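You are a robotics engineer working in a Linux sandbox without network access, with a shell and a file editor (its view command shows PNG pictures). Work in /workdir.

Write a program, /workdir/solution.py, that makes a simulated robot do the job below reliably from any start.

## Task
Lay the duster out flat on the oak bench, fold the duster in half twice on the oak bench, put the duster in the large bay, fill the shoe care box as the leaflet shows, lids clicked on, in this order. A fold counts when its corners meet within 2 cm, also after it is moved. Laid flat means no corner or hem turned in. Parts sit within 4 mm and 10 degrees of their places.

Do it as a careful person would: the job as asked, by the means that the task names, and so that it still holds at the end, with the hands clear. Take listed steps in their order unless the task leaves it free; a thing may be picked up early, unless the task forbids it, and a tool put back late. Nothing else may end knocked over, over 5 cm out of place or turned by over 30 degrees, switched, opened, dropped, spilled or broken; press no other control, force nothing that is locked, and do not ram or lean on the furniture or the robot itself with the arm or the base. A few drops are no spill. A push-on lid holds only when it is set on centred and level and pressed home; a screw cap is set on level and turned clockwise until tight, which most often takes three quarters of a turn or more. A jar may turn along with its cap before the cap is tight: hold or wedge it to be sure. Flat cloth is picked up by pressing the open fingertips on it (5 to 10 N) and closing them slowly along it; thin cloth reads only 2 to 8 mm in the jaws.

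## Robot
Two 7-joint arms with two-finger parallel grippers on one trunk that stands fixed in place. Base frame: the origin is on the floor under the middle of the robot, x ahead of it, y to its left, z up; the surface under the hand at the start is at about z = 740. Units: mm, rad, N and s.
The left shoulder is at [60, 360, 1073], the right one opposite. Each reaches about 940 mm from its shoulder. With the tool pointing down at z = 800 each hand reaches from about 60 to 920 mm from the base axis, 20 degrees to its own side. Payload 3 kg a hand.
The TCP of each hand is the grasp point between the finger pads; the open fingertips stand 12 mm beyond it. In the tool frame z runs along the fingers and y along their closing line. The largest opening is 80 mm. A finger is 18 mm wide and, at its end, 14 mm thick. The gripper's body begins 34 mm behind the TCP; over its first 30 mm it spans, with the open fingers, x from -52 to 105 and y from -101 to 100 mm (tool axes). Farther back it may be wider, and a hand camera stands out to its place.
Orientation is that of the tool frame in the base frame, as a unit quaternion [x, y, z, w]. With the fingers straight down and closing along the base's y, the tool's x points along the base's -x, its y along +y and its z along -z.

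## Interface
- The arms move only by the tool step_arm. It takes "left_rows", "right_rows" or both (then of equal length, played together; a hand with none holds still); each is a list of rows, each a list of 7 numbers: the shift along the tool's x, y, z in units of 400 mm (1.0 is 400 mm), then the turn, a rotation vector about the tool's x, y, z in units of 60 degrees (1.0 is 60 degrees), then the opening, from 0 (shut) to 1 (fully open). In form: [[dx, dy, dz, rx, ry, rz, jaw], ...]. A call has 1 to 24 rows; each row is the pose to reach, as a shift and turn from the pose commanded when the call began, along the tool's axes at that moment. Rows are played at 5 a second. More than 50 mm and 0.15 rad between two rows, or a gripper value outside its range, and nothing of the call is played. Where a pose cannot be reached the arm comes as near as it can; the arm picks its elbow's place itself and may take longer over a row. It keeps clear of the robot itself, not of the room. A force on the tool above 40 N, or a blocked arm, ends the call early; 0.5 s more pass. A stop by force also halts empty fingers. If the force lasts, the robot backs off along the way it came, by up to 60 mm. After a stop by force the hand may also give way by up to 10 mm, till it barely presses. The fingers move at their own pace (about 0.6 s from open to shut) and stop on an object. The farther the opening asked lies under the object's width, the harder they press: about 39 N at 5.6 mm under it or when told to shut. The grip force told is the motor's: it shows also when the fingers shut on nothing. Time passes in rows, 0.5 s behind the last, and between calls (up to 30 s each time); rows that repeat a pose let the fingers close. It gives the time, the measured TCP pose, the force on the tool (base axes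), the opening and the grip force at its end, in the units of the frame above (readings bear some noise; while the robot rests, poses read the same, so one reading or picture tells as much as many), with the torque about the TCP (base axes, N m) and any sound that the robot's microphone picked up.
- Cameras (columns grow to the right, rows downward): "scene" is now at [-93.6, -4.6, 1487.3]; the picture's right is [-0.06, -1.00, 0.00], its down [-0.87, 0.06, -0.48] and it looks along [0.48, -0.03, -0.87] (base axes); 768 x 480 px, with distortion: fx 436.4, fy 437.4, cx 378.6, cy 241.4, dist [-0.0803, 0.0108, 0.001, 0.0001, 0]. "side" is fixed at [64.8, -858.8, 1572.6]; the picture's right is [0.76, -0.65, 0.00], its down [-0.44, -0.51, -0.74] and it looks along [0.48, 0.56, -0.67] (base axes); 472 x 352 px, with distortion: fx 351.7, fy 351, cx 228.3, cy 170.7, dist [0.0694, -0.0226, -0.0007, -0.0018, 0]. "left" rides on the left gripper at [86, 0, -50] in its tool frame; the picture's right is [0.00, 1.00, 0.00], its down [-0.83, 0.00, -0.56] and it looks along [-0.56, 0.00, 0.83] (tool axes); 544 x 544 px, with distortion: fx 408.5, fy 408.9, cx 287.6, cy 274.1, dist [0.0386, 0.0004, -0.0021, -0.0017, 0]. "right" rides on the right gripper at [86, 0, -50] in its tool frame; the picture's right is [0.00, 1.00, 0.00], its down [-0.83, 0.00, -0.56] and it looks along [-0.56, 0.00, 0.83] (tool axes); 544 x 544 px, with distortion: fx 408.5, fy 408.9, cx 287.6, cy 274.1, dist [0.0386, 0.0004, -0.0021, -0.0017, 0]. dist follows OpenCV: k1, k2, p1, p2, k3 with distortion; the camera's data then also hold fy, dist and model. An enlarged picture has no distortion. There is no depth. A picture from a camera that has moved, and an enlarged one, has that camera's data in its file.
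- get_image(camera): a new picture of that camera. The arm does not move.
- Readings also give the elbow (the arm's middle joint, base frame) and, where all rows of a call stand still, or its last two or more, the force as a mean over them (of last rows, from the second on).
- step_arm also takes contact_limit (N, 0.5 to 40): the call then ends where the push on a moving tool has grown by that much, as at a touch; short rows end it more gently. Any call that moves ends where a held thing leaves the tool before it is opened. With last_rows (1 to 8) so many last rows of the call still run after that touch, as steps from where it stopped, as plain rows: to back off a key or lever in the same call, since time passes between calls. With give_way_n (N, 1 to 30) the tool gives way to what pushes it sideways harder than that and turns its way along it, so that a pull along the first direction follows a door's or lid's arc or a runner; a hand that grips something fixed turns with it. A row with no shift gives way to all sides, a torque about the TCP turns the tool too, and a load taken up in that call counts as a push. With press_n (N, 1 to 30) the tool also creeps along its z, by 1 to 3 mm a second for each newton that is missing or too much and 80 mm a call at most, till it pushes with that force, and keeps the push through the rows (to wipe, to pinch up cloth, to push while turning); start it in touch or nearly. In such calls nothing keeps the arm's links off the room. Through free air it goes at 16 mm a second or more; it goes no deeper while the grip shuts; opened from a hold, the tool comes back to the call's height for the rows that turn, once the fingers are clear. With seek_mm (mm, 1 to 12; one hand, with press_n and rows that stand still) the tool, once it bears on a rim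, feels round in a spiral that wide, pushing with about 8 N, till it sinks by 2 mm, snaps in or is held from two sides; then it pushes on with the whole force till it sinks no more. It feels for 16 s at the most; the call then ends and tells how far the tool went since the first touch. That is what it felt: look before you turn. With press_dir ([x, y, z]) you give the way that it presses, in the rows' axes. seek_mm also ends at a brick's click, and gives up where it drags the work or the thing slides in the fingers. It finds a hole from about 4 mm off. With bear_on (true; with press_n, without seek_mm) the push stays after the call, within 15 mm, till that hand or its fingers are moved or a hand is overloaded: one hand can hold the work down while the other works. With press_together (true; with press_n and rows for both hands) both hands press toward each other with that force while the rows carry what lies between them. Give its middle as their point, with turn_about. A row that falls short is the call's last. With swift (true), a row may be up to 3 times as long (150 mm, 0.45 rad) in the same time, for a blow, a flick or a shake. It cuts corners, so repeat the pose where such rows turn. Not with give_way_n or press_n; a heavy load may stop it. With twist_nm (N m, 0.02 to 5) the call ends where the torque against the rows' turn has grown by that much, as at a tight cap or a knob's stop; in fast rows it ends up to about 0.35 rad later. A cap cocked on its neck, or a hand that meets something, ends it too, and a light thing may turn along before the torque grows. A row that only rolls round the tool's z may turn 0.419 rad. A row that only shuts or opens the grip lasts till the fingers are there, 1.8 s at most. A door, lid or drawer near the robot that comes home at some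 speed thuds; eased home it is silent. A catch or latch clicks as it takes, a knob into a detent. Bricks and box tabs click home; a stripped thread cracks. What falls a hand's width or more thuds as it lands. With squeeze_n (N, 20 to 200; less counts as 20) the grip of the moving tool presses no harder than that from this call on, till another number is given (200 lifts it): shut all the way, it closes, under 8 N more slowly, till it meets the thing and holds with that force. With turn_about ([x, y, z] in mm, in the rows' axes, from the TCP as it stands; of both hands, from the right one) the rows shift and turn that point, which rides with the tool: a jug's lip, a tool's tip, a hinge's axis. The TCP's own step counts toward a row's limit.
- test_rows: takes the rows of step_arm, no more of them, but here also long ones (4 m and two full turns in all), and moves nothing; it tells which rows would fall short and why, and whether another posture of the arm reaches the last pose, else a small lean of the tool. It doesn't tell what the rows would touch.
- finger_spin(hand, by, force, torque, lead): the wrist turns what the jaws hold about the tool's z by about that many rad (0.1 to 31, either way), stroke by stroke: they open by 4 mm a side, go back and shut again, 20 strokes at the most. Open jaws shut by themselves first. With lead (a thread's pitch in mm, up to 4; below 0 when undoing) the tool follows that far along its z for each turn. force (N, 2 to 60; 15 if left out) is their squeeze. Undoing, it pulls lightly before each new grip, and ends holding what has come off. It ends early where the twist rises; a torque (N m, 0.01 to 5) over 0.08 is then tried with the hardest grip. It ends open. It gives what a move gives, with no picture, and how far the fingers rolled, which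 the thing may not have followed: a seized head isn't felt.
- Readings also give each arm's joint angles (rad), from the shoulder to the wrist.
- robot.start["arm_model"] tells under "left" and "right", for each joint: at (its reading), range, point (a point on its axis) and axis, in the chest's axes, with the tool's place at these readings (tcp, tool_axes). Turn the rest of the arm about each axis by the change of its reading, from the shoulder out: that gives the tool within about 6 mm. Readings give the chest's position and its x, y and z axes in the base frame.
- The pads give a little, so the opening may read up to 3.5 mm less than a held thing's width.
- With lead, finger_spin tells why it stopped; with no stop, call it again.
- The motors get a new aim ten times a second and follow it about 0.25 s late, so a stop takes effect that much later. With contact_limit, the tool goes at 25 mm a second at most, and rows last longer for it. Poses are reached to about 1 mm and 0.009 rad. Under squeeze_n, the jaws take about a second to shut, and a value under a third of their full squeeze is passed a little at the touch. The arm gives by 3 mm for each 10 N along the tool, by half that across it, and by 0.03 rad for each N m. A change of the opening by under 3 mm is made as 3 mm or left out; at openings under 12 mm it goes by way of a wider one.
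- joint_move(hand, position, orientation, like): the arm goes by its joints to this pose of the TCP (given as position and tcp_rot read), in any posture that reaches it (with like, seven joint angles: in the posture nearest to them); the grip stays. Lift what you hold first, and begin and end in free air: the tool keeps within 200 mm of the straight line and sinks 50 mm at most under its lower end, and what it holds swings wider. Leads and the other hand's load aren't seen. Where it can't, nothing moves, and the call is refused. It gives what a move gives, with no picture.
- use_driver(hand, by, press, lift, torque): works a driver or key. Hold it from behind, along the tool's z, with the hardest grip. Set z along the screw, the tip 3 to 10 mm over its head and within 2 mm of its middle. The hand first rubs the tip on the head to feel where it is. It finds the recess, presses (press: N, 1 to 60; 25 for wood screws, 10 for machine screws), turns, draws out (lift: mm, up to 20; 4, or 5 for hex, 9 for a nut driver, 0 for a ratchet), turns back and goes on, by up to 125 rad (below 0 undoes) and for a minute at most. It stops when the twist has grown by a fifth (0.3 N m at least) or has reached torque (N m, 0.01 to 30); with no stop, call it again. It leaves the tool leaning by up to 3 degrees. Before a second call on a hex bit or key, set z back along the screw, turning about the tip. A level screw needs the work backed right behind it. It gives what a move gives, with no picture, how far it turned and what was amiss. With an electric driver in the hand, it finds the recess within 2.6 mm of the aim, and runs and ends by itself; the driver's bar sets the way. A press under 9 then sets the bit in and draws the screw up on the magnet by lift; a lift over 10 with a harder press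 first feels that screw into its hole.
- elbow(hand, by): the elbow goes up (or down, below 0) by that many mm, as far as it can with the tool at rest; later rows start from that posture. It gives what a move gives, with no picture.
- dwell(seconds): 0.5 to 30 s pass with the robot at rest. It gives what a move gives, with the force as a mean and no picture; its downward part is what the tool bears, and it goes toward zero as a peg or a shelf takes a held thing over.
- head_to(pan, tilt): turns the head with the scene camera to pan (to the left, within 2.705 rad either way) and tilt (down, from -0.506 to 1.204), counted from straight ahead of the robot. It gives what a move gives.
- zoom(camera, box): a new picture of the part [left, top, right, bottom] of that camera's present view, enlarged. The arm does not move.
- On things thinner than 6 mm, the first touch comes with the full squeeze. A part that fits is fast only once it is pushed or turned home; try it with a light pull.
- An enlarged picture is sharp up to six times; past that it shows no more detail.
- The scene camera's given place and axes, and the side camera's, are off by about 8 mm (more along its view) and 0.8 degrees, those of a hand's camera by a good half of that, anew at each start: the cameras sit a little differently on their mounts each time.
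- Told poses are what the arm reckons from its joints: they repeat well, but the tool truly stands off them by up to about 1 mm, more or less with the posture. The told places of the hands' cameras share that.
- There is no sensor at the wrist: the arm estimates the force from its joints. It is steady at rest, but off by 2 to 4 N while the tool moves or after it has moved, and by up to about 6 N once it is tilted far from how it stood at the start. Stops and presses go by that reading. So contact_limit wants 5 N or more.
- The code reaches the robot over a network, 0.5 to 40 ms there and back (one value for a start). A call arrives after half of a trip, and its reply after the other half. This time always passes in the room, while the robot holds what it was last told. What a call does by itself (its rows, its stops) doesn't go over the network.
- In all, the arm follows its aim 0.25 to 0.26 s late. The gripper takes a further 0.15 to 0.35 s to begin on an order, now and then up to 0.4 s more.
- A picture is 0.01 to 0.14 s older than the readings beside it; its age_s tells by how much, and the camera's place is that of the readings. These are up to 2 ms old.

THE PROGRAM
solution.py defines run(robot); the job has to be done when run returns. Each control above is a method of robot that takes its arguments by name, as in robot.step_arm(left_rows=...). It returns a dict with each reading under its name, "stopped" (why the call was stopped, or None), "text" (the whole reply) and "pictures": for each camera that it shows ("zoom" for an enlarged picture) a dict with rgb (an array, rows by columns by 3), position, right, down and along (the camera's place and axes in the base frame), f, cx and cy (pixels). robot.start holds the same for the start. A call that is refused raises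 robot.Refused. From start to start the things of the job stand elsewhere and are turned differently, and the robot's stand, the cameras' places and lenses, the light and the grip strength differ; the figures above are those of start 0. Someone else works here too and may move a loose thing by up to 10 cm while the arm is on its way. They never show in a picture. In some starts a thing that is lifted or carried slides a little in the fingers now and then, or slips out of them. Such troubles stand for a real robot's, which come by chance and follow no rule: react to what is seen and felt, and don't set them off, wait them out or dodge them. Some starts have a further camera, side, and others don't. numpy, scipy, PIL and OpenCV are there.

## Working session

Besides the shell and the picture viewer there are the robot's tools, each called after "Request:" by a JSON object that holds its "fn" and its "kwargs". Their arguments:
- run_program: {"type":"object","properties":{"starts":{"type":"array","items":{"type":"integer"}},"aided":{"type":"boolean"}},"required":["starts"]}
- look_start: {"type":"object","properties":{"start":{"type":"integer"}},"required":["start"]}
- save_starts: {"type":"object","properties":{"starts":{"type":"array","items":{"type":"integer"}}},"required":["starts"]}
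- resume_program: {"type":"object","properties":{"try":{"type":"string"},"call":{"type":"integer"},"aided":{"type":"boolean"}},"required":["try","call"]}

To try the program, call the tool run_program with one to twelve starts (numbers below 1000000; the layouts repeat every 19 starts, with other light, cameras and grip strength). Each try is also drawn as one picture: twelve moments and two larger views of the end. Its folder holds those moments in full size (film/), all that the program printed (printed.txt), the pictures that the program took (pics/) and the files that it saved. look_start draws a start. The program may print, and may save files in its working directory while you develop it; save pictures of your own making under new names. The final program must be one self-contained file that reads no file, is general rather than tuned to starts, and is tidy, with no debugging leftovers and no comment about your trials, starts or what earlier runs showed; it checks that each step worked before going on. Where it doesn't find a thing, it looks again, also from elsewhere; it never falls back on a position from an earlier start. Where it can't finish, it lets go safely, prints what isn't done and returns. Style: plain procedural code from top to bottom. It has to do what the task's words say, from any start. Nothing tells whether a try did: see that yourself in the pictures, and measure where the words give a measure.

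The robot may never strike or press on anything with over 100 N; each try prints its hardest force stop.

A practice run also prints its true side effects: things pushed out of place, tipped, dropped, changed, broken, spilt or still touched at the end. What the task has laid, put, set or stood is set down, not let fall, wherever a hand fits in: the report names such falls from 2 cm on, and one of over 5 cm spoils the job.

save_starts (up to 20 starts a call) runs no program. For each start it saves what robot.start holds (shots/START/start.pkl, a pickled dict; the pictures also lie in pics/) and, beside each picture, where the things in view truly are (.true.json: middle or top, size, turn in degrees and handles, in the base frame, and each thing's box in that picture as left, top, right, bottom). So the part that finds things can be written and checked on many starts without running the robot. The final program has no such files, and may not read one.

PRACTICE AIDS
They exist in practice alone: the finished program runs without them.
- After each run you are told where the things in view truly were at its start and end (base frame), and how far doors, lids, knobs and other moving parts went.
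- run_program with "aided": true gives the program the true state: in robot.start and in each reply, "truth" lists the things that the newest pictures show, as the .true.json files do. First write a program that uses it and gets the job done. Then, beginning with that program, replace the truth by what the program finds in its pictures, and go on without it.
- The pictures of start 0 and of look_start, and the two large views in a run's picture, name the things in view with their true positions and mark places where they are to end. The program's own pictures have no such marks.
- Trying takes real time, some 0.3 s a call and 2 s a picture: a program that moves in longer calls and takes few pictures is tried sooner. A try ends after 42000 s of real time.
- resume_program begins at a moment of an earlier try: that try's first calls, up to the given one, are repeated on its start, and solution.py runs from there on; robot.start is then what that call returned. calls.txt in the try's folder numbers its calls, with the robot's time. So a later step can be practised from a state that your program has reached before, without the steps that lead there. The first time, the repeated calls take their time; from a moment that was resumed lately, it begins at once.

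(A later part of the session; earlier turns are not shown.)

```bash
cd /workdir; cat src/d_outline.py; cat dev/hook.py; cat src/b_see.py
```

```text
# ---------------------------------------------------------------- seeing the duster

DUSTER = 294.0  # the length of its hems


def orange(pic, points):
    """Above zero where a point has the duster's colour: pinker than oak in its sheen, deeper in its folds."""
    bright, red, yellow = np.moveaxis(tones_at(pic, points), -1, 0)
    sheen = red - 0.2 * yellow + 0.25 * bright - 0.045
    deep = (red + 0.4 * yellow + 0.38 * np.maximum(bright, -1.0) - 0.25) / 3
    overexposed = np.where(bright + red + pic['oak'][:2].sum() > 5.53, (yellow - 0.1) / 2, -1)
    return np.where(in_view(pic, points), np.clip(np.max([sheen, deep, overexposed], axis=0), -0.06, 0.3), -0.06)


def behind_box(pic, points):
    rim_high = points + (pic['at'] - points) * (BENCH + 36 - points[..., 2:]) / (pic['at'][2] - points[..., 2:])
    return np.any([(np.abs(from_box(p))[..., :2] < [163, 108]).all(-1) for p in (points, rim_high)], axis=0)


def cloth_mask(pic, points, strict):
    """Where the duster shows. Strictly, a sharp edge has to part it from wood that is tinted by its light."""
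    score = orange(pic, points)
    mask = ndimage.gaussian_filter(np.minimum(score, 0.06), 0.8) > 0
    if not strict or mask.sum() < 2500:
        return mask
    score = ndimage.gaussian_filter(score, 1.0)
    sure = ndimage.binary_erosion(score > 0.35 * np.percentile(score[mask], 70), iterations=2)
    seeds = np.where(sure, 2, ndimage.binary_erosion(score < -0.01, border_value=1)).astype(np.int32)
    colours = cv2.GaussianBlur(tones_at(pic, points), (0, 0), 0.7) * [50, 260, 120] + [128, 60, 80]
    return cv2.watershed(np.clip(colours, 0, 255).astype(np.uint8), seeds) == 2


def outline(pic, centre, reach, z=2.0, strict=False, beside_box=True):
    """The duster's outline as it shows on a level plane: a point for each mm, anticlockwise; else None."""
    points = plane(centre[0] - reach, centre[0] + reach, centre[1] - reach, centre[1] + reach, BENCH + z, 1)
    disc = cv2.getStructuringElement(cv2.MORPH_ELLIPSE, (7, 7))
    mask = cloth_mask(pic, points, strict)
    mask[[0, -1]] = mask[:, [0, -1]] = False
    if beside_box:
        mask &= ~behind_box(pic, points)
    mask = ndimage.binary_fill_holes(cv2.morphologyEx(mask.astype(np.uint8), cv2.MORPH_CLOSE, disc)).astype(np.uint8)
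    core = largest_patch(cv2.morphologyEx(mask, cv2.MORPH_OPEN, disc, iterations=3)).astype(np.uint8)
    if core.sum() < 2500:
        return None
    mask &= cv2.dilate(core, disc, iterations=5)
    rim = max(cv2.findContours(mask, cv2.RETR_EXTERNAL, cv2.CHAIN_APPROX_NONE)[0], key=len)[:, 0]
    rim = ndimage.gaussian_filter1d(points[rim[:, 1], rim[:, 0]], 1.0, axis=0, mode='wrap')
    along = np.r_[0, np.cumsum(np.linalg.norm(np.diff(rim, axis=0), axis=1))]
    return np.stack([np.interp(np.arange(along[-1]), along, v) for v in rim.T], 1)


def line_through(points):
    """A point and the direction of the straight line that most of the points follow, in their order."""
    dx, dy, x, y = cv2.fitLine(points[:, :2].astype(np.float32), cv2.DIST_L1, 0, 0.01, 0.001)[:, 0]
    way = np.array([dx, dy, 0.0])
    return np.array([x, y, points[0, 2]], float), way * np.sign(way @ (points[-1] - points[0]))


def crossing(a, b):
    (p, u), (q, v) = a, b
    return p + u * np.cross(q - p, v)[2] / np.cross(u, v)[2]


def hem(rim, p, way, begin, end, within=20):
    """The line that an outline follows near a stretch of the line from p along a bearing; else None."""
    along, across = (rim - p) @ unit(way), (rim - p) @ unit(way + 90)
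    aligned_with = np.abs((np.roll(rim, -3, 0) - np.roll(rim, 3, 0)) @ unit(way)) > 4.5
    near = np.flatnonzero((along > begin) & (along < end) & (np.abs(across) < within) & aligned_with)
    return line_through(rim[near[np.argsort(along[near])]]) if len(near) > 0.45 * (end - begin) else None


def corner_seen(hand, p, ways, begin=10, end=70):
    """Where two hems cross in a hand's picture that should leave p along these bearings; else None."""
    pic = picture(hand)
    note_keep(hand[0], pic)
    rim = outline(pic, p, 130, strict=True)
    if rim is None:
        return None
    rim = rim[in_view(pic, rim, 6)]
    close = rim[np.linalg.norm((rim - p)[:, :2], axis=1) < 60]
    if not len(close):
        return None
    p = close[(close @ (unit(ways[0]) + unit(ways[1]))).argmin()]
    lines = [hem(rim, p, way, begin, end, 24) for way in ways]
    if any(line is None for line in lines):
        return None
    p = crossing(*((line[0], unit(way)) for line, way in zip(lines, ways)))
    note_corner(hand, p)
    return p if in_view(pic, p, 14) else None


def tips(rim):
    """An outline's points that may be corners, with the bearings of their hems and how far from square they are."""
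    ahead, behind = np.roll(rim, -14, 0) - rim, rim - np.roll(rim, 14, 0)
    bend = np.degrees(np.arctan2(np.cross(behind, ahead)[:, 2], (behind * ahead).sum(1)))
    found = []
    for i in np.flatnonzero((bend > 50) & (bend == ndimage.maximum_filter1d(bend, 25, mode='wrap'))):
        sides = [np.take(rim, i + way * np.arange(4, 26), 0, mode='wrap') for way in (1, -1)]
        lines = [line_through(side) for side in sides]
        angle = wrap(bearing(lines[1][1]) - bearing(lines[0][1]), 180)
        if 35 < angle < 135 and apart(crossing(*lines), rim[i]) < 7:
            crooked = sum(np.abs(np.cross(side - p, way)[:, 2]).mean() for side, (p, way) in zip(sides, lines))
            found.append(SimpleNamespace(
                at=crossing(*lines), hems=[bearing(way) for _, way in lines], inward=bearing(lines[0][1]) + angle / 2,
                flaw=abs(angle - 90) / 15 + 2 * crooked + apart(crossing(*lines), rim[i]) / 2))
    return found


def sheet(rim, yaw=0.0):
    """An outline as four straight sides, anticlockwise from the near right corner for one who faces along yaw.

    Gives the corners, the sides' lengths and how far the outline strays from them; None if it has no such sides.
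    """
    middle, size, turn = cv2.minAreaRect(rim[:, :2].astype(np.float32))
    yaw = wrap(turn, yaw, 90)
    size = np.array(size[::-1] if round((yaw - turn) / 90) % 2 else size)
    rough = placed(np.c_[size / 2 * [[-1, -1], [1, -1], [1, 1], [-1, 1]], np.zeros(4)], [*middle, rim[0, 2], yaw])
    lines = [hem(rim, rough[i], yaw + 90 * i, 0.12 * size[i % 2], 0.88 * size[i % 2]) for i in range(4)]
    if any(line is None for line in lines):
        return None
    corners = np.array([crossing(lines[i - 1], lines[i]) for i in range(4)])
    inside = np.min([np.cross(way, rim - p)[:, 2] for p, way in lines], axis=0)
    return SimpleNamespace(
        corners=corners, middle=corners.mean(0), stray=float(np.abs(inside).max()),
        sides=np.array([apart(corners[i], corners[i - 3]) for i in range(4)]),
        yaw=yaw + np.mean([wrap(bearing(way) - yaw - 90 * i) for i, (_, way) in enumerate(lines)]))


def look_at_duster(z=2.0):
    """A picture and the duster's outline in it, looked for where it was last and then all round."""
    for pic, reach in zip(views(now.duster, 240), (240, 330, 330)):
        rim = outline(pic, now.duster, reach, z)
        note_keep('s', pic)
        if rim is not None and np.abs(rim - now.duster)[:, :2].max() < reach - 4:
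            now.duster = (rim.min(0) + rim.max(0)) / 2
            return pic, rim
    raise Stuck('the duster is not in sight')


def folded_as(length, width, z, yaw=0.0):
    """The duster's four sides if it lies on the bench as a rectangle of about this size and height; else None."""
    look_at_bench()
    pic, rim = look_at_duster(z)
    for rim in (rim, outline(pic, now.duster, 240, z, strict=True)):
        shape = None if rim is None else sheet(rim, yaw)
        note_sheet(shape)
        if shape and np.abs(shape.sides - [length, width] * 2).max() < 3 + 4 * z and shape.stray < 9 + 2 * z:
            return shape
    return None


def duster_in_bay():
    """Whether the duster shows as a small square within the bay's walls."""
    bay = placed(BAY, now.box)[0]
    for pic in views(bay, 240):
        rim = outline(pic, bay, 220, 16, strict=True, beside_box=False)
        note_keep('s', pic)
        if rim is not None:
            rim = from_box(rim) - BAY
            note('bay', _cloth(), rim.min(0)[:2], rim.max(0)[:2])
            if (np.abs(rim[:, :2]) < [102, 108]).all() and np.ptp(rim[:, :2], axis=0).min() > 115:
                return True
    return False


import os, re, sys, time, json, pickle, traceback
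_log = open('log.txt', 'w')
_t0 = time.time()
NAME = {'tin': 'polish tin', 'lid': 'polish lid', 'brush': 'shining brush', 'dauber': 'polish dauber', 'fallen dauber': 'polish dauber'}
def _fmt(x):
    if isinstance(x, np.ndarray): x = x.tolist()
    if isinstance(x, (float, np.floating)): return ('%.2f' if abs(x) < 1 else '%.1f') % x
    if isinstance(x, (list, tuple)): return '[' + ','.join(_fmt(v) for v in x) + ']'
    return str(x)
def note(*a):
    _log.write('%d|%.0f ' % (_dev.calls, _dev.time) + ' '.join(_fmt(x) for x in a) + '\n'); _log.flush()
_dev = SimpleNamespace(calls=0, time=0, truth=[], pics=0)
def startno():
    m = re.search(r'start(\d+)', os.getcwd())
    return int(m.group(1)) if m else int(os.environ.get('MOCK', 0))
def true_things(name): return [x for x in _dev.truth if x['name'] == NAME.get(name, name)]
def truth(kind, near):
    t = true_things(kind)
    if not t: return ''
    t = min(t, key=lambda x: apart(x['centre'], near))
    return 'true-est ' + _fmt([t['centre'][0] - near[0], t['centre'][1] - near[1], t['foot_top_z'][1] - near[2]]) + ' tilt %s' % t['tilt']
def truth_box(pose, found):
    t = true_things('shoe care box')
    if not t: return ''
    p = placed(from_box(pose[:3]), [*t[0]['centre'][:2], BENCH, wrap(t[0]['yaw'] + 90, now.box[3], 180)])[0]
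    return 'true-est ' + _fmt((p - found[:3])[:2])
class _Wrap:
    def __init__(s, robot): s._r = robot; s.start = robot.start; s.Refused = robot.Refused
    def __getattr__(s, name):
        def call(**kw):
            r = getattr(s._r, name)(**kw); _dev.calls += 1; _dev.time = r.get('time', _dev.time)
            if r.get('pictures'):
                _dev.pics += 1
                t = r.get('truth'); _dev.truth = (t['things'] if isinstance(t, dict) else t) or []
            elif name != 'test_rows':
                extra = [l for l in r['text'].split('\n') if l and not l.startswith(('left_', 'right_', 'time', 'chest', 'head', 'left joints', 'right joints', 'stops so far')) and 'as much as was asked' not in l]
                if extra: note('  TEXT', ' / '.join(e[:230] for e in extra))
            return r
        return call
def note_save():
    pickle.dump({k: v for k, v in vars(now).items() if k not in ('robot', 'reading')}, open('state_%03d.pkl' % _dev.calls, 'wb'))
def _load(robot, f):
    vars(now).update(pickle.load(open('/workdir/runs/' + f, 'rb'))); now.robot, now.reading = robot, robot.start
def _begin(robot):
    now.robot, now.reading, now.leaflet, now.stowed, now.sideways = robot, robot.start, None, [], []
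    now.turn = {hand: rotation(hand) for hand in HANDS}; now.jaw = {hand: 80 for hand in HANDS}
    now.mount = {camera: np.zeros(6) for camera in ('left', 'right', 'scene')}
def note_keep(name, pic):
    d = {k: v for k, v in pic.items() if isinstance(k, str)}; d['truth'] = _dev.truth
    pickle.dump(d, open('my_%03d%s.pkl' % (_dev.calls, name), 'wb'))
def note_corner(tag, p):
    d = true_things('duster')
    if not d: return note('corner', tag, p)
    c = np.array(d[0]['own_corners']); near = [i for i in range(4) if apart(c[i], p) < 40]
    note('corner', tag, p, 'true-est', ['c%d' % i + _fmt((c[i] - p).round().astype(int)) for i in near])
def _layers(d):
    c = np.array(d[0]['own_corners'], float)
    return c[[1, 2, 3, 0]]   # top, bottom, second, third
def _cloth():
    d = true_things('duster')
    if not d: return ''
    c = np.array(d[0]['own_corners']); pairs = [(i, j) for i in range(4) for j in range(i)]
    far = max(np.linalg.norm(c[i] - c[j]) for i, j in pairs); flat = max(apart(c[i], c[j]) for i, j in pairs); l = _layers(d)
    m = [1, -_dev.side, 1]
    if far < 80: return 'SPREAD %.0f/%.0f' % (far, flat) + _fmt((placed(l[:3] - l[3], [0, 0, 0, -_dev.yaw]) * m).round().astype(int)) + ' z%d' % l[3][2]
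    if d[0]['lies_open'] < 0.6 and apart(c[0], c[1]) < 70: return 'FOLD1 L' + _fmt(placed(c[1] - c[0], [0, 0, 0, -_dev.yaw])[0].round().astype(int)) + ' R' + _fmt(placed(c[2] - c[3], [0, 0, 0, -_dev.yaw])[0].round().astype(int)) + _fmt(c[[0, 3], 2].astype(int))
    return 'OPEN %s ' % d[0]['lies_open'] + _fmt(c.astype(int))
_dev.yaw = 0; _dev.side = 1
def note_sheet(s):
    if s is not None: _dev.yaw = s.yaw
    note(_cloth(), s and (s.sides.round().astype(int), round(s.stray), round(s.yaw)))
def note_cloth(tag):
    note_keep('d', close_up(now.duster, 240)); note(tag, _cloth())
def note_hand(hand, tag):
    note_keep(hand[0], picture(hand)); d = true_things('duster')
    if d:
        c = np.array(d[0]['own_corners']); p = at(position(hand), BENCH)
        c = _layers(d); note(tag, ['TB23'[i] + _fmt(((c[i] - p) * [-1, 1, 1]).round().astype(int)) for i in (0, 3, 2, 1) if apart(c[i], p) < 185])
def note_fold(tag, hand, p):
    note_keep(hand[0], picture(hand)); d = true_things('duster')
    if d:
        c = np.array(d[0]['own_corners']); i, j = (1, 0) if hand == 'left' else (2, 3)
        note('F', tag, hand, 'top', (c[i] - at(p, BENCH)).round().astype(int), 'bottom', (c[j] - at(p, BENCH)).round().astype(int))
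def note_drop(hand, name, way):
    if (hand, *name) in _dev.drop:
        _dev.drop.remove((hand, *name)); p = at(position(hand), way[0][0][2]); share = 0.45 + 0.1 * (variant() % 5)
        a, b = p + (way[0][0] - p) * share, p + (way[0][0] - p) * (share + 0.2)
        go({hand: [(p, None, None), (a, None, None), (b, None, 40)]}, step=25); note('DROP', hand, name); way[:] = [(b, now.turn[hand], None)]
def note_aim(name, offset):
    if not _dev.truth: return
    note_keep('a', picture('right')); t, b = true_things(name[0]), true_things('shoe care box')
    if not t or not b: return
    t = min(t, key=lambda x: np.linalg.norm(np.array(x['centre']) - position('right')))
    g = placed(from_box(home(name)[:3]), [*b[0]['centre'][:2], BENCH, wrap(b[0]['yaw'] + 90, now.box[3], 180)])[0]
    top = position('right') + rotation('right').apply(offset)
    note('AIM', name[0], placed([t['centre'][0] - g[0], t['centre'][1] - g[1], t['foot_top_z'][1] - top[2]], [0, 0, 0, -heading_of('right')])[0], 'tilt', t['tilt'], 'side', np.median(now.sideways or [0]))
_dev.drop = []
def variant(): return STARTS.index(startno()) if startno() in globals().get('STARTS', []) else 0
_run = globals().get('run')
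def print(*a): note('PRINT', *a)
def run(robot):
    try: (globals().get('main') or _run)(_Wrap(robot))
    except Exception:
        note(traceback.format_exc())
    note('END real', time.time() - _t0)


# ---------------------------------------------------------------- pictures and edge models

def aligned(pic, mount):
    """A picture with its camera's place corrected by a shift and a turn along the camera's own axes."""
    axes = np.array([pic['right'], pic['down'], pic['along']], float).T
    return dict(pic, at=pic['position'] + axes @ mount[:3], axes=axes @ Rot.from_rotvec(mount[3:]).as_matrix())


def picture(camera):
    return aligned(now.robot.get_image(camera=camera)['pictures'][camera], now.mount[camera])


def close_up(centre, radius):
    """The head camera's enlarged view of a round patch of the bench."""
    height, width = now.view['rgb'].shape[:2]
    uv = project(now.view, np.vstack([ring(radius, BENCH + z, *centre[:2])[:, :3] for z in (0, 60)]))
    size = np.array([width, height])
    half = size * min(0.5, (np.ptp(uv, axis=0) / size).max() / 2)
    middle = np.clip((uv.min(0) + uv.max(0)) / 2, half, size - half)
    reply = now.robot.zoom(camera='scene', box=np.r_[middle - half, middle + half].tolist())
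    return aligned(reply['pictures']['zoom'], now.mount['scene'])


def views(centre, radius):
    """Pictures of a patch of the bench: from the head, again with the free hands aside, then from one of them."""
    yield close_up(centre, radius)
    free = [hand for hand in HANDS if now.jaw[hand] > 0]
    park(*free)
    yield close_up(centre, 1.4 * radius)
    hand = min(free, key=lambda hand: apart(SHOULDER[hand], centre))
    way, back = bearing(centre[:3] - SHOULDER[hand]), np.clip(apart(centre, SHOULDER[hand]) - 620, 0, 210)
    travel({hand: [(at(centre[:3] - back * unit(way), BENCH + 330), facing(way, back / 7 - 25), None)]})
    yield picture(hand)


def project(pic, points):
    c = (np.asarray(points) - pic['at']) @ pic['axes']
    depth = np.maximum(c[..., 2], 1.0)
    x, y = np.clip(c[..., 0] / depth, -1.5, 1.5), np.clip(c[..., 1] / depth, -1.5, 1.5)
    if 'dist' in pic:
        k1, k2, p1, p2, k3 = pic['dist']
        r2 = x * x + y * y
        k = 1 + r2 * (k1 + r2 * (k2 + r2 * k3))
        x, y = x * k + 2 * p1 * x * y + p2 * (r2 + 2 * x * x), y * k + p1 * (r2 + 2 * y * y) + 2 * p2 * x * y
    return np.stack([pic['f'] * x + pic['cx'], pic.get('fy', pic['f']) * y + pic['cy']], -1)


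def sample(image, uv):
    uv = np.asarray(uv, np.float32)
    flat = uv.reshape(-1, 2)
    values = cv2.remap(image, np.pad(flat, ((0, -len(flat) % 1024), (0, 0))).reshape(-1, 1024, 2), None,
                       cv2.INTER_LINEAR)
    return values.reshape(-1, *image.shape[2:])[:len(flat)].reshape(uv.shape[:-1] + image.shape[2:])


def tones(rgb):
    """Brightness, redness and yellowness on a log scale."""
    red, green, blue = np.moveaxis(np.log(rgb.astype(np.float32) + 8), -1, 0)
    return np.stack([green, red - green, green - blue], -1)


def tones_at(pic, points):
    """The tones at points in the room, counted from those of the oak in the same picture."""
    if 'oak' not in pic:
        t = tones(pic['rgb'][::3, ::3]).reshape(-1, 3)
        oak = ((t > [4.2, 0.02, 0.08]) & (t < [5.5, 0.36, 0.42])).all(1)
        pic['oak'] = np.median(t[oak] if oak.any() else t, axis=0)
    return tones(sample(pic['rgb'], project(pic, points))) - pic['oak']


def plane(x0, x1, y0, y1, z, step):
    """Points of a level plane, in rows of equal x."""
    return np.stack(np.meshgrid(np.arange(x0, x1, step), np.arange(y0, y1, step), [z], indexing='ij'), -1)[:, :, 0]


def in_view(pic, points, margin=0):
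    uv = project(pic, points)
    return ((uv >= margin) & (uv < np.array(pic['rgb'].shape[1::-1]) - 1 - margin)).all(-1)


def pixels_per_mm(pic, p):
    return pic['f'] / np.linalg.norm(np.asarray(p)[:3] - pic['at'])


def edge_field(pic, blur):
    """Squared colour gradients of a picture: their mean over all directions, and how they vary with it."""
    blur = round(blur, 1)
    if blur not in pic:
        image = cv2.GaussianBlur(np.log(pic['rgb'].astype(np.float32) + 25), (0, 0), blur)
        gx, gy = (cv2.Sobel(image, -1, i, 1 - i, ksize=1) * blur for i in (1, 0))
        pic[blur] = np.dstack([v.mean(2) / 2 for v in (gx * gx + gy * gy, gx * gx - gy * gy, 2 * gx * gy)])
    return pic[blur]


def ring(radius, z, x=0.0, y=0.0, n=32):
    """A model's round edge: rows of a point and the edge's direction there."""
    a = np.arange(n) * 2 * np.pi / n
    return np.stack([x + radius * np.cos(a), y + radius * np.sin(a), z + 0 * a, -np.sin(a), np.cos(a), 0 * a], 1)


def stroke(p, q, n):
    """A model's straight edge."""
    p, way = np.array(p, float), np.subtract(q, p)
    return np.array([[*(p + way * (i + 0.5) / n), *(way / np.linalg.norm(way))] for i in range(n)])


def frame(x0, x1, y0, y1, z, n):
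    corners = [(x0, y0, z), (x1, y0, z), (x1, y1, z), (x0, y1, z)]
    return np.vstack([stroke(corners[i - 1], corners[i], n) for i in range(4)])


def edge_strength(pic, model, poses, blur):
    """The picture's gradient across and along the model's edges, at each point and for each pose."""
    points = placed(model[:, :3], poses)
    uv = project(pic, points)
    tu, tv = np.moveaxis(project(pic, points + placed(model[:, 3:], poses, 0)) - uv, -1, 0)
    mean, straight, slanted = np.moveaxis(sample(edge_field(pic, blur), uv), -1, 0)
    along = (straight * (tu * tu - tv * tv) + 2 * slanted * tu * tv) / (tu * tu + tv * tv + 1e-9)
    return np.sqrt(np.maximum(mean - along, 0)), np.sqrt(np.maximum(mean + along, 0))


def agreement(pic, model, poses, blur):
    """For each pose, about the share of the model's edges that the picture shows."""
    flat = np.reshape(poses, (-1, 4))
    scores = []
    for some in np.array_split(flat, len(flat) * len(model) // 100000 + 1):
        across, along = edge_strength(pic, model, some, blur)
        scores.append(((across - along) / (across + along + 0.03)).mean(-1))
    return np.concatenate(scores).reshape(np.shape(poses)[:-1])


def fit(pic, model, pose, reach):
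    """The model's best pose within reach of a guess, and its agreement."""
    k = pixels_per_mm(pic, pose)
    steps = np.array([1, 1, 1.5, 57 / np.hypot(model[:, 0], model[:, 1]).max()]) * max(1.0, 1 / k)
    poses = grid(pose, reach, steps).reshape(-1, 4)
    pose = poses[agreement(pic, model, poses, max(1.0, 0.6 * k)).argmax()]
    for _ in range(4):
        poses = grid(pose, steps * np.sign(reach), steps / 2).reshape(-1, 4)
        pose = poses[np.sqrt(edge_strength(pic, model, poses, max(1.0, 0.3 * k))[0]).mean(-1).argmax()]
        steps = steps / 2
    return pose, float(agreement(pic, model, pose, max(1.0, 0.4 * k)))
```

```bash
cd /workdir; python3 tmp/f5.py 063 064 065 066 067 068 | cut -c1-200; cat tmp/f5.py
```

```text
380 L [4, 8, 12] R [0, -4, 1] e -0.45 yaw 0 open ('4.0', '4.2') | bench 11 [[-10, 1], [-2, -1], [0, 5]] skew -1.5 | bay 16 [[1, -1], [-9, -3], [2, 1]] 1.9
382 L [-1, 6, 12] R [-2, 2, 1] e 2.1 yaw 1 open ('4.0', '4.6') | bench 20 [[-18, -8], [-9, -8], [-8, -9]] skew 4.5 | bay 10 [[9, 5], [2, 2], [1, 3]] 3.1
383 L [6, 6, 13] R [0, -3, 1] e 2.4 yaw 0 open ('4.0', '5.9') | bench 12 [[-3, -4], [2, 1], [5, 5]] skew -5.0 | bay 6 [[4, 2], [0, -1], [-2, -3]] 3.3
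384 L [1, 9, 12] R [-2, 0, 2] e 0.70 yaw 0 open ('4.0', '4.4') | bench 12 [[-3, 2], [7, 1], [6, 3]] skew -1.0 | bay 7 [[2, 1], [-5, 1], [-4, 0]] 3.2
385 L [5, 4, 11] R [3, -10, 0] e 1.4 yaw 0 open ('3.7', '4.6') | bench 34 [[1, -1], [12, -4], [28, 19]] skew -8.0 | bay 43 [[1, 1], [-12, -4], [1, 5]] 1.9
386 L [3, 7, 12] R [-2, -4, 3] e -1.3 yaw 0 open ('4.1', '4.6') | bench 13 [[-5, 0], [4, 2], [5, 7]] skew -4.5 | bay 6 [[5, 1], [-2, -1], [-3, -1]] 2.9
387 L [-7, 1, 13] R [-9, -1, 0] e 1.0 yaw 0 open ('4.2', '3.9') | bench 22 [[-18, -6], [-4, -2], [2, 4]] skew -4.0 | bay 21 [[3, 1], [-12, -6], [0, 0]] 1.9
389 L [-8, -1, 15] R [-9, -1, 0] e 3.7 yaw 2 open ('3.6', '6.6') | bench 24 [[-16, -7], [4, 3], [4, 7]] skew -8.5 | bay 21 [[3, 1], [-18, -9], [-2, -1]] 2.0
391 L [3, 7, 12] R [0, -3, 0] e 1.4 yaw 0 open ('3.8', '5.0') | bench 12 [[-7, -3], [1, 1], [3, 4]] skew -4.0 | bay 6 [[7, 2], [-3, 0], [-2, -1]] 3.2
392 L [1, 6, 12] R [-1, 1, 2] e 2.1 yaw 0 open ('4.0', '3.8') | bench 20 [[-15, -6], [-6, -2], [1, 5]] skew -4.5 | bay 9 [[9, 5], [2, 1], [0, -2]] 3.5
395 L [4, 5, 12] R [5, -15, 0] e 0.81 yaw 0 open ('3.2', '4.6') | bench 21 [[2, 1], [11, -2], [16, 14]] skew -5.5 | bay 26 [[-1, 1], [-13, -1], [-1, 2]] 2.1
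399 L [5, 8, 13] R [-1, -5, 0] e 2.4 yaw 0 open ('4.9', '4.6') | bench 13 [[-5, -1], [1, 3], [4, 8]] skew -6.0 | bay 9 [[3, 1], [0, 0], [-1, -1]] 2.8
400 L [0, 3, 10] R [-1, -4, 4] e 9.5 yaw 7 open ('4.7', '4.7') | bench 25 [[-11, -7], [-3, 0], [3, 14]] skew -10.5 | bay 24 [[3, 1], [-18, 2], [-20, 1]] 3.1
402 L [-4, 1, 13] R [-6, -1, 1] e 3.1 yaw 0 open ('3.8', '4.6') | bench 18 [[-16, -7], [-5, -13], [-1, -6]] skew 6.0 | bay 24 [[2, -1], [-13, -3], [0, 0]] 2.1
404 L [-6, 3, 13] R [-9, -1, 0] e 2.4 yaw 2 open ('4.7', '4.0') | bench 30 [[-25, -8], [-3, -3], [3, 5]] skew -5.0 | bay 27 [[3, -1], [-18, -6], [-3, -1]] 1.9
405 L [2, 6, 12] R [-1, -4, 0] e 0.60 yaw 0 open ('3.6', '4.2') | bench 16 [[-9, -1], [-2, 4], [0, 11]] skew -8.0 | bay 16 [[-1, 0], [-7, -4], [1, -1]] 2.0
406 L [-4, 6, 12] R [0, -3, 1] e 0.93 yaw -1 open ('3.8', '4.9') | bench 17 [[-16, -6], [-10, -11], [-11, -10]] skew 7.5 | bay 13 [[13, 3], [4, 1], [4, 0]] 2.8
408 L [1, 7, 13] R [-4, -4, 0] e 1.7 yaw 0 open ('3.6', '4.4') | bench 17 [[-15, -6], [-5, -5], [-2, 4]] skew -2.5 | bay 18 [[1, 1], [-9, -3], [1, 0]] 1.9
410 L [1, 7, 12] R [-2, -2, 1] e 0.47 yaw 0 open ('4.1', '4.4') | bench 9 [[-5, 0], [1, 1], [3, 3]] skew -2.0 | bay 5 [[3, 0], [-1, -1], [-2, -1]] 3.0
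411 L [3, 7, 12] R [2, -5, 0] e 0.77 yaw 0 open ('3.0', '3.7') | bench 21 [[-6, 0], [-4, -5], [8, 11]] skew -3.0 | bay 33 [[0, -1], [-12, -14], [-4, -4]] 3.6
414 L [0, 12, 17] R [-3, 0, 1] e 2.3 yaw 0 open ('4.1', '4.8') | bench 13 [[-11, -6], [-2, -6], [-4, -5]] skew 2.5 | bay 7 [[8, 5], [1, 2], [2, 2]] 3.0
418 L [-4, 11, 16] R [6, 2, 5] e 0.18 yaw 0 open ('4.0', '4.0') | bench 31 [[-8, 15], [-9, -16], [4, -10]] skew 20.5 | bay 31 [[-1, -2], [-10, 0], [-3, 4]] 2.0
419 L [5, 14, 13] R [4, -4, 0] e 1.2 yaw -1 open ('4.4', '4.8') | bench 32 [[-7, 14], [-3, -18], [7, -11]] skew 21.5 | bay 24 [[7, -5], [-1, 3], [-5, 2]] 3.0
420 L [2, 13, 12] R [0, 2, 2] e 1.9 yaw 0 open ('3.6', '3.8') | bench 14 [[-11, -1], [-2, -2], [3, 2]] skew -0.5 | bay 7 [[7, 3], [1, 0], [-2, -2]] 3.2
421 L [6, 16, 12] R [4, -2, 0] e 1.4 yaw -1 open ('4.5', '4.8') | bench 14 [[-2, 6], [-1, -7], [10, 1]] skew 6.0 | bay 18 [[1, -1], [-7, -2], [-2, -2]] 2.1
422 L [4, 14, 13] R [0, 3, 3] e 2.2 yaw 0 open ('4.8', '4.5') | bench 21 [[-3, 10], [-5, -11], [1, -7]] skew 14.0 | bay 17 [[5, -1], [-1, 5], [-3, 2]] 2.8
423 L [4, 11, 13] R [1, -1, 1] e 2.4 yaw 0 open ('3.8', '4.8') | bench 14 [[-6, -1], [-4, 0], [5, 7]] skew -4.0 | bay 7 [[4, 2], [0, 1], [-3, -1]] 2.9
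424 L [4, 13, 13] R [-2, 5, 3] e 0.64 yaw 0 open ('3.6', '4.6') | bench 20 [[-5, 12], [2, -5], [3, -6]] skew 11.5 | bay 16 [[6, 1], [-4, 2], [-3, 4]] 3.6
425 L [3, 17, 12] R [1, 1, 2] e 2.4 yaw 0 open ('4.2', '4.4') | bench 18 [[-7, 15], [2, -1], [5, 4]] skew 6.0 | bay 21 [[-3, -2], [-18, -4], [-4, 1]] 2.0
430 L [1, 8, 11] R [-3, 2, 1] e 1.2 yaw 0 open ('3.6', '4.5') | bench 21 [[-17, -5], [-13, -8], [1, 6]] skew -1.5 | bay 25 [[2, 0], [-6, 0], [0, 1]] 1.8
437 L [2, 10, 12] R [-6, 7, 4] e 0.50 yaw 0 open ('3.1', '3.4') | bench 23 [[-19, -3], [-9, -5], [3, 2]] skew 0.0 | bay 22 [[3, 1], [-9, -2], [-2, 0]] 2.2
438 L [1, 7, 12] R [-4, -1, 1] e 1.1 yaw 0 open ('3.2', '3.6') | bench 16 [[-12, -5], [-1, -4], [2, 2]] skew -1.5 | bay 8 [[12, 5], [-4, 0], [-1, -2]] 4.9
439 L [3, 6, 16] R [-3, -1, 1] e 2.2 yaw 0 open ('3.4', '4.8') | bench 13 [[-12, -4], [-2, -2], [-6, -1]] skew -0.5 | bay 39 [[-1, 0], [-33, -15], [-10, -2]] 2.2
441 L [9, -4, -16] R [8, -2, -13] e 3.8 yaw 1 open ('3.7', '4.4') | bench 30 [[1, 2], [18, 7], [0, -3]] skew -1.0 | bay 37 [[4, -7], [2, -6], [4, 4]] 2.0
442 L [-9, 2, 14] R [-10, 4, 1] e 3.4 yaw 1 open ('4.0', '4.0') | bench 30 [[-25, -8], [-2, -2], [3, 4]] skew -5.0 | bay 24 [[6, 0], [-14, -4], [-2, 1]] 2.3
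443 L [3, 7, 12] R [-2, -1, 1] e 1.9 yaw 1 open ('3.9', '4.6') | bench 10 [[-4, 0], [1, 4], [4, 6]] skew -5.0 | bay 8 [[2, 0], [-2, -1], [-1, -1]] 3.9
444 L [-2, 6, 9] R [-6, 6, 4] e 0.88 yaw 0 open ('3.8', '3.8') | bench 15 [[-14, -6], [-2, -1], [-1, -1]] skew -2.0 | bay 27 [[2, 1], [-23, -8], [0, 3]] 9.8
446 L [-2, 8, 10] R [-8, 11, 5] e 2.5 yaw 0 open ('3.4', '4.5') | bench 22 [[-15, 6], [-17, -13], [-3, -7]] skew 13.0 | bay 25 [[2, -1], [-4, 1], [1, 4]] 2.1
449 L [1, 7, 12] R [-6, 3, 3] e 0.25 yaw 0 open ('3.7', '4.1') | bench 18 [[-10, 3], [-2, -13], [-2, -9]] skew 12.5 | bay 23 [[-1, -3], [-14, -3], [-1, 3]] 2.1
452 L [3, 9, 13] R [-3, 6, 4] e 2.4 yaw 0 open ('4.2', '4.7') | bench 12 [[-7, -1], [-1, 2], [4, 4]] skew -3.5 | bay 22 [[7, 2], [-17, -8], [-2, 1]] 3.6
456 L [-3, 7, 12] R [-1, -2, 1] e 0.60 yaw 1 open ('3.5', '4.7') | bench 23 [[-17, -8], [-5, 0], [2, 6]] skew -7.0 | bay 13 [[7, 7], [1, 2], [-1, 0]] 3.9
457 L [6, 9, 12] R [5, -10, 0] e 0.07 yaw -1 open ('4.0', '3.8') | bench 19 [[-9, -4], [-2, 0], [4, 9]] skew -6.5 | bay 11 [[7, 3], [3, 2], [-2, -2]] 3.6
458 L [2, 10, 12] R [-2, 0, 1] e 3.7 yaw 0 open ('3.9', '4.6') | bench 14 [[-13, 0], [0, -7], [0, -3]] skew 5.0 | bay 19 [[1, -1], [-16, -4], [0, 1]] 2.1
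459 L [3, 5, 13] R [-8, 14, 3] e -0.84 yaw 0 open ('4.4', '4.6') | bench 23 [[-14, -9], [3, 2], [3, 6]] skew -8.5 | bay 13 [[6, 5], [-6, -2], [-2, -1]] 6.3
460 L [3, 8, 12] R [-3, 0, 2] e 1.6 yaw 0 open ('3.8', '4.5') | bench 13 [[-4, 1], [6, 4], [8, 5]] skew -4.0 | bay 6 [[3, 0], [-4, -1], [-6, -1]] 3.8
465 L [3, 13, 15] R [0, 2, 2] e 2.3 yaw 1 open ('3.8', '4.8') | bench 14 [[-6, 2], [3, 8], [6, 9]] skew -7.5 | bay 8 [[5, 1], [-2, -2], [-2, -2]] 3.6
468 L [7, 13, 13] R [1, 1, 2] e 0.51 yaw 0 open ('3.9', '4.8') | bench 14 [[-6, -2], [-8, -8], [3, 0]] skew 3.0 | bay 15 [[0, 0], [-1, 1], [0, 1]] 1.0
471 L [-1, 4, 13] R [-3, -3, 1] e 1.4 yaw 0 open ('4.2', '4.3') | bench 21 [[-14, -10], [-6, -6], [2, 4]] skew -4.0 | bay 10 [[8, 7], [4, 4], [-1, -1]] 5.2
475 L [-1, 8, 11] R [-3, 1, 1] e 1.2 yaw 0 open ('3.7', '4.1') | bench 20 [[-18, -8], [-8, -5], [-6, -1]] skew -1.0 | bay 8 [[11, 5], [2, 1], [1, -2]] 4.1
476 L [-5, 3, 13] R [-5, -2, 1] e 1.2 yaw 0 open ('4.6', '4.6') | bench 26 [[-20, -9], [-1, 0], [2, 4]] skew -6.5 | bay 21 [[5, 2], [-14, -9], [0, -1]] 4.9
477 L [0, 11, 12] R [-1, 11, 5] e 2.4 yaw 1 open ('3.7', '4.5') | bench 25 [[-11, 15], [10, 7], [7, -2]] skew 5.0 | bay 20 [[-1, -1], [-28, -10], [-6, 4]] 2.2
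478 L [3, 27, 13] R [10, 6, 5] e 5.0 yaw 1 open ('4.5', '4.5') | bench 29 [[2, 27], [14, 24], [24, 15]] skew -6.0 | bay 26 [[0, -1], [-14, -2], [-8, 3]] 2.2
479 L [3, 11, 14] R [2, -3, 0] e 1.6 yaw 1 open ('3.5', '4.2') | bench 34 [[-1, 2], [9, -4], [31, 13]] skew -3.5 | bay 42 [[0, 1], [-13, -4], [-5, 5]] 2.2
480 L [4, 13, 13] R [1, -1, 1] e 1.1 yaw 0 open ('3.6', '4.5') | bench 14 [[-7, 3], [-3, 2], [6, 7]] skew -3.0 | bay 67 [[1, 1], [-52, -22], [-3, 2]] 6.3
482 L [-2, 6, 11] R [-2, -2, 1] e 2.3 yaw 0 open ('4.0', '4.5') | bench 15 [[-15, -1], [-5, -3], [-7, 0]] skew 1.0 | bay 15 [[2, 0], [-8, -2], [4, 1]] 2.1
484 L [5, 12, 12] R [0, 0, 5] e 2.6 yaw 0 open ('4.1', '4.1') | bench 12 [[-6, 2], [-5, -4], [2, 2]] skew 2.0 | bay 9 [[4, 0], [2, 0], [-1, -3]] 5.4
486 L [2, 10, 12] R [-1, -2, 1] e 2.1 yaw 1 open ('4.1', '4.1') | bench 21 [[-18, -10], [-11, -10], [-11, -8]] skew 4.0 | bay 75 [[3, 3], [-52, -24], [-1, 1]] 3.7
487 L [3, 12, 12] R [2, 1, 2] e 2.8 yaw 0 open ('4.1', '4.6') | bench 7 [[-1, 3], [-3, -2], [2, 0]] skew 2.5 | bay 19 [[1, -1], [-14, -4], [-2, 1]] 3.5
490 L [-1, 6, 13] R [-4, 0, 1] e 1.7 yaw 0 open ('3.9', '4.1') | bench 15 [[-14, 6], [-6, -6], [-2, 1]] skew 5.5 | bay 23 [[0, -4], [-13, -3], [2, 3]] 4.3
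rows 1 Lx Ly Rx Ry; cols Tx Ty Bx By 2x 2y
[[-10.33  -3.45   2.68  -1.     1.29   1.12]
 [  0.84  -0.25   0.35   0.13   0.04   0.26]
 [  0.03   0.6   -0.42  -0.12   0.29   0.08]
 [  0.64   1.01   0.69   0.43   0.48  -0.19]
 [ -0.04   0.48   0.14   0.28  -0.22  -0.57]]
res [3.7  4.59 5.72 6.3  6.6  6.14]
rows 1 Lx Ly Rx Ry; cols Tx Ty Bx By 2x 2y
[[-6.06 -3.81 -3.24 -4.63  0.85  2.89]
 [ 0.77 -0.31  0.76  0.13  0.06  0.12]
 [-0.06  0.71 -0.81 -0.02  0.12  0.  ]
 [ 0.61  0.78  1.01  0.48  0.45  0.12]
 [-0.01  0.37  0.19  0.25 -0.23 -0.37]]
res [ 4.19  3.19 11.91  7.57  6.49  6.14]
[ 1.    1.25  8.15 -1.41 -0.27] [0.   3.71 4.75 4.08 4.74]
import re, glob, sys, json, numpy as np
np.set_printoptions(linewidth=200, suppress=True, precision=2)
X, Y, Z, N = [], [], [], []
for r in sys.argv[1:]:
  for d in sorted(glob.glob('/workdir/runs/%s_start*' % r)):
    t = open(d + '/log.txt').read()
    f = re.findall(r'FOLD1 L(\[[^]]*\]) R(\[[^]]*\])', t); s = re.findall(r'\d SPREAD (\d+)/\d+(\[\[.*?\]\])', t); b = re.findall(r'bay SPREAD (\d+)/\d+(\[\[.*?\]\])', t)
    m = re.findall(r'true-est (\S+)\n.*?pressing', t, re.S); m = re.findall(r' M .*true-est (\S+)', t); o = re.findall(r'\d \[([\d.]+),([\d.]+)\]\n', t)
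    yaw = re.findall(r'FOLD1.*,(-?\d+)\]\n', t); pin = re.findall(r'pinched \[\[right,\S*,([\d.]+)\]\]', t)
    if not f or not s or not b or '427' in d: continue
    L, R = map(json.loads, f[-1]); S = np.array(json.loads(s[0][1])); B = np.array(json.loads(b[-1][1]))
    skew = S[0, 1] / 2 - (S[1, 1] + S[2, 1]) / 2
    print(d[-3:], 'L', L, 'R', R, 'e', m[0], 'yaw', yaw[-1], 'open', o[0], '| bench', s[0][0], S[:, :2].tolist(), 'skew', skew, '| bay', b[-1][0], (B - S)[:, :2].tolist(), pin[-1])
    X.append([1, L[0], L[1], R[0], R[1]]); Y.append(S[:, :2].ravel()); Z.append(B[:, :2].ravel())
X, Y, Z = map(np.array, (X, Y, Z))
for W in (Y, Z):
    c = np.linalg.lstsq(X, W, rcond=None)[0]; print('rows 1 Lx Ly Rx Ry; cols Tx Ty Bx By 2x 2y'); print(c); print('res', (W - X @ c).std(0))
print(X.mean(0), X.std(0))
```

```bash
cd /workdir; ls -lt dev | head -70; ls runs | sed 's/_start.*//' | sort | uniq -c | awk '{printf "%s:%s ", $2, $1}'; ls *.md notes* 2>/dev/null; ls runs/068_start475 | head -30
```

```text
total 504
-rw-r--r-- 1 agent agent    70 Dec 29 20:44 y1.py
-rw-r--r-- 1 agent agent 12423 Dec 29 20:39 e_parts_054.py.txt
-rw-r--r-- 1 agent agent 17799 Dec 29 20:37 d_work_067.py.txt
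-rw-r--r-- 1 agent agent  6462 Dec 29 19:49 hook.py
-rw-r--r-- 1 agent agent 15791 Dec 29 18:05 d_work_064.py.txt
-rw-r--r-- 1 agent agent 14532 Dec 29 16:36 d_work_062.py.txt
-rwxr-xr-x 1 agent agent   820 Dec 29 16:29 ml.sh
-rw-r--r-- 1 agent agent 13088 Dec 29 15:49 d_work_061.py.txt
-rw-r--r-- 1 agent agent 15613 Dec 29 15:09 d_work_060.py.txt
-rw-r--r-- 1 agent agent 16437 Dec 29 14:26 d_work_059.py.txt
-rw-r--r-- 1 agent agent 16020 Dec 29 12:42 d_work_056.py.txt
-rw-r--r-- 1 agent agent   258 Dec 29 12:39 y_cloth.py
-rw-r--r-- 1 agent agent   775 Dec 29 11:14 y_dauber.py
-rw-r--r-- 1 agent agent 16073 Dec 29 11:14 d_work_053.py.txt
-rw-r--r-- 1 agent agent   538 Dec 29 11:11 tf.py
-rwxr-xr-x 1 agent agent   596 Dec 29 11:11 pl.sh
-rw-r--r-- 1 agent agent  2283 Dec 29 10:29 stub.py
-rw-r--r-- 1 agent agent   733 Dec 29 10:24 tb.py
-rw-r--r-- 1 agent agent  1608 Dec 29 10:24 plat.py
-rw-r--r-- 1 agent agent  1021 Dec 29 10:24 tdaub.py
-rw-r--r-- 1 agent agent  1424 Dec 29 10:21 pslid.py
-rw-r--r-- 1 agent agent  1572 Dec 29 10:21 perr.py
-rwxr-xr-x 1 agent agent   756 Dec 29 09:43 cl.sh
-rw-r--r-- 1 agent agent 18440 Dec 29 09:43 d_work_052.py.txt
-rw-r--r-- 1 agent agent  6173 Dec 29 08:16 e_parts_020.py.txt
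-rw-r--r-- 1 agent agent 16364 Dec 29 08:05 d_work_051.py.txt
-rw-r--r-- 1 agent agent  6477 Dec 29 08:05 d_outline_051.py.txt
-rw-r--r-- 1 agent agent  2224 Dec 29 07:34 y3.py
-rw-r--r-- 1 agent agent 16346 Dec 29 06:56 d_work_049.py.txt
-rw-r--r-- 1 agent agent  1280 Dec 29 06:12 y2.py
-rw-r--r-- 1 agent agent  1845 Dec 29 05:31 replay.py
-rw-r--r-- 1 agent agent  1342 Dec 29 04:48 pics.py
-rw-r--r-- 1 agent agent     2 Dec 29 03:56 queue.json
-rw-r--r-- 1 agent agent   448 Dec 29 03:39 x14.py
-rw-r--r-- 1 agent agent  2762 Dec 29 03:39 xu.py
-rw-r--r-- 1 agent agent   960 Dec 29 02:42 x13.py
-rw-r--r-- 1 agent agent   824 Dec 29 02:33 x12.py
-rw-r--r-- 1 agent agent  8827 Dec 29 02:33 xt.py
-rw-r--r-- 1 agent agent   574 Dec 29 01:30 x11.py
-rw-r--r-- 1 agent agent  8608 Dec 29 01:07 xc.py
-rw-r--r-- 1 agent agent   551 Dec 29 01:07 x10.py
-rw-r--r-- 1 agent agent  1833 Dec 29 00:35 x9.py
-rw-r--r-- 1 agent agent  2767 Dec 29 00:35 mock.py
-rw-r--r-- 1 agent agent 13324 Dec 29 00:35 xs.py
-rw-r--r-- 1 agent agent  2740 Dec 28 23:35 x8.py
-rwxr-xr-x 1 agent agent   218 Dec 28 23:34 lg.sh
-rw-r--r-- 1 agent agent   820 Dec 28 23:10 x7.py
-rw-r--r-- 1 agent agent  2112 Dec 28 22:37 x6.py
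-rw-r--r-- 1 agent agent  2990 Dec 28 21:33 x5.py
-rw-r--r-- 1 agent agent  1614 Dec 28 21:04 x4.py
-rw-r--r-- 1 agent agent  1119 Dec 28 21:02 stages.py
-rw-r--r-- 1 agent agent  3337 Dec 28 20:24 x3.py
-rw-r--r-- 1 agent agent   871 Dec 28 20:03 x2.py
-rwxr-xr-x 1 agent agent   168 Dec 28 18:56 build.sh
-rw-r--r-- 1 agent agent   442 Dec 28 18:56 x1.py
-rw-r--r-- 1 agent agent  1654 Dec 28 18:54 off.py
-rw-r--r-- 1 agent agent  1659 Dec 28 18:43 e10.py
-rw-r--r-- 1 agent agent  4113 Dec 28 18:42 see.py
-rw-r--r-- 1 agent agent   833 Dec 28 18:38 sum.py
-rw-r--r-- 1 agent agent  2869 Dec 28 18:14 e9.py
-rw-r--r-- 1 agent agent  3314 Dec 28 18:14 cl2.py
-rw-r--r-- 1 agent agent  2364 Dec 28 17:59 e8.py
-rw-r--r-- 1 agent agent   753 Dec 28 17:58 mont.py
-rw-r--r-- 1 agent agent   910 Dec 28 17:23 q.py
-rw-r--r-- 1 agent agent  3051 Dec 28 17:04 e7.py
-rw-r--r-- 1 agent agent  2697 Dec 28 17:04 cl.py
-rw-r--r-- 1 agent agent  1332 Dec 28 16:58 e6.py
-rw-r--r-- 1 agent agent  6416 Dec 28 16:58 lib.py
-rw-r--r-- 1 agent agent  3647 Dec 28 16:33 e5.py
002:1 003:1 004:4 005:8 006:6 007:6 008:1 009:12 010:1 011:1 012:1 013:1 014:1 015:1 016:1 017:1 018:8 019:8 020:2 021:1 022:12 023:1 024:9 025:9 026:8 027:1 028:1 029:1 030:1 031:1 032:1 033:8 034:8 035:8 036:8 037:8 038:1 039:1 040:1 041:1 042:1 043:1 044:1 045:2 046:12 047:12 048:1 049:12 050:12 051:12 052:12 053:12 054:6 055:12 056:12 057:1 058:12 059:12 060:12 061:12 062:12 063:12 064:12 065:12 066:12 067:12 068:12 NOTES.md
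calls.txt
film
film.png
log.txt
my_029s.pkl
my_032l.pkl
my_038s.pkl
my_041r.pkl
my_058s.pkl
my_060l.pkl
my_061r.pkl
my_067l.pkl
my_068r.pkl
my_072l.pkl
my_073r.pkl
my_087s.pkl
my_097s.pkl
my_106r.pkl
my_114s.pkl
my_124s.pkl
my_126r.pkl
my_132r.pkl
my_134b.pkl
my_139s.pkl
my_141s.pkl
my_143s.pkl
my_168a.pkl
my_199a.pkl
my_231a.pkl
my_264a.pkl
```

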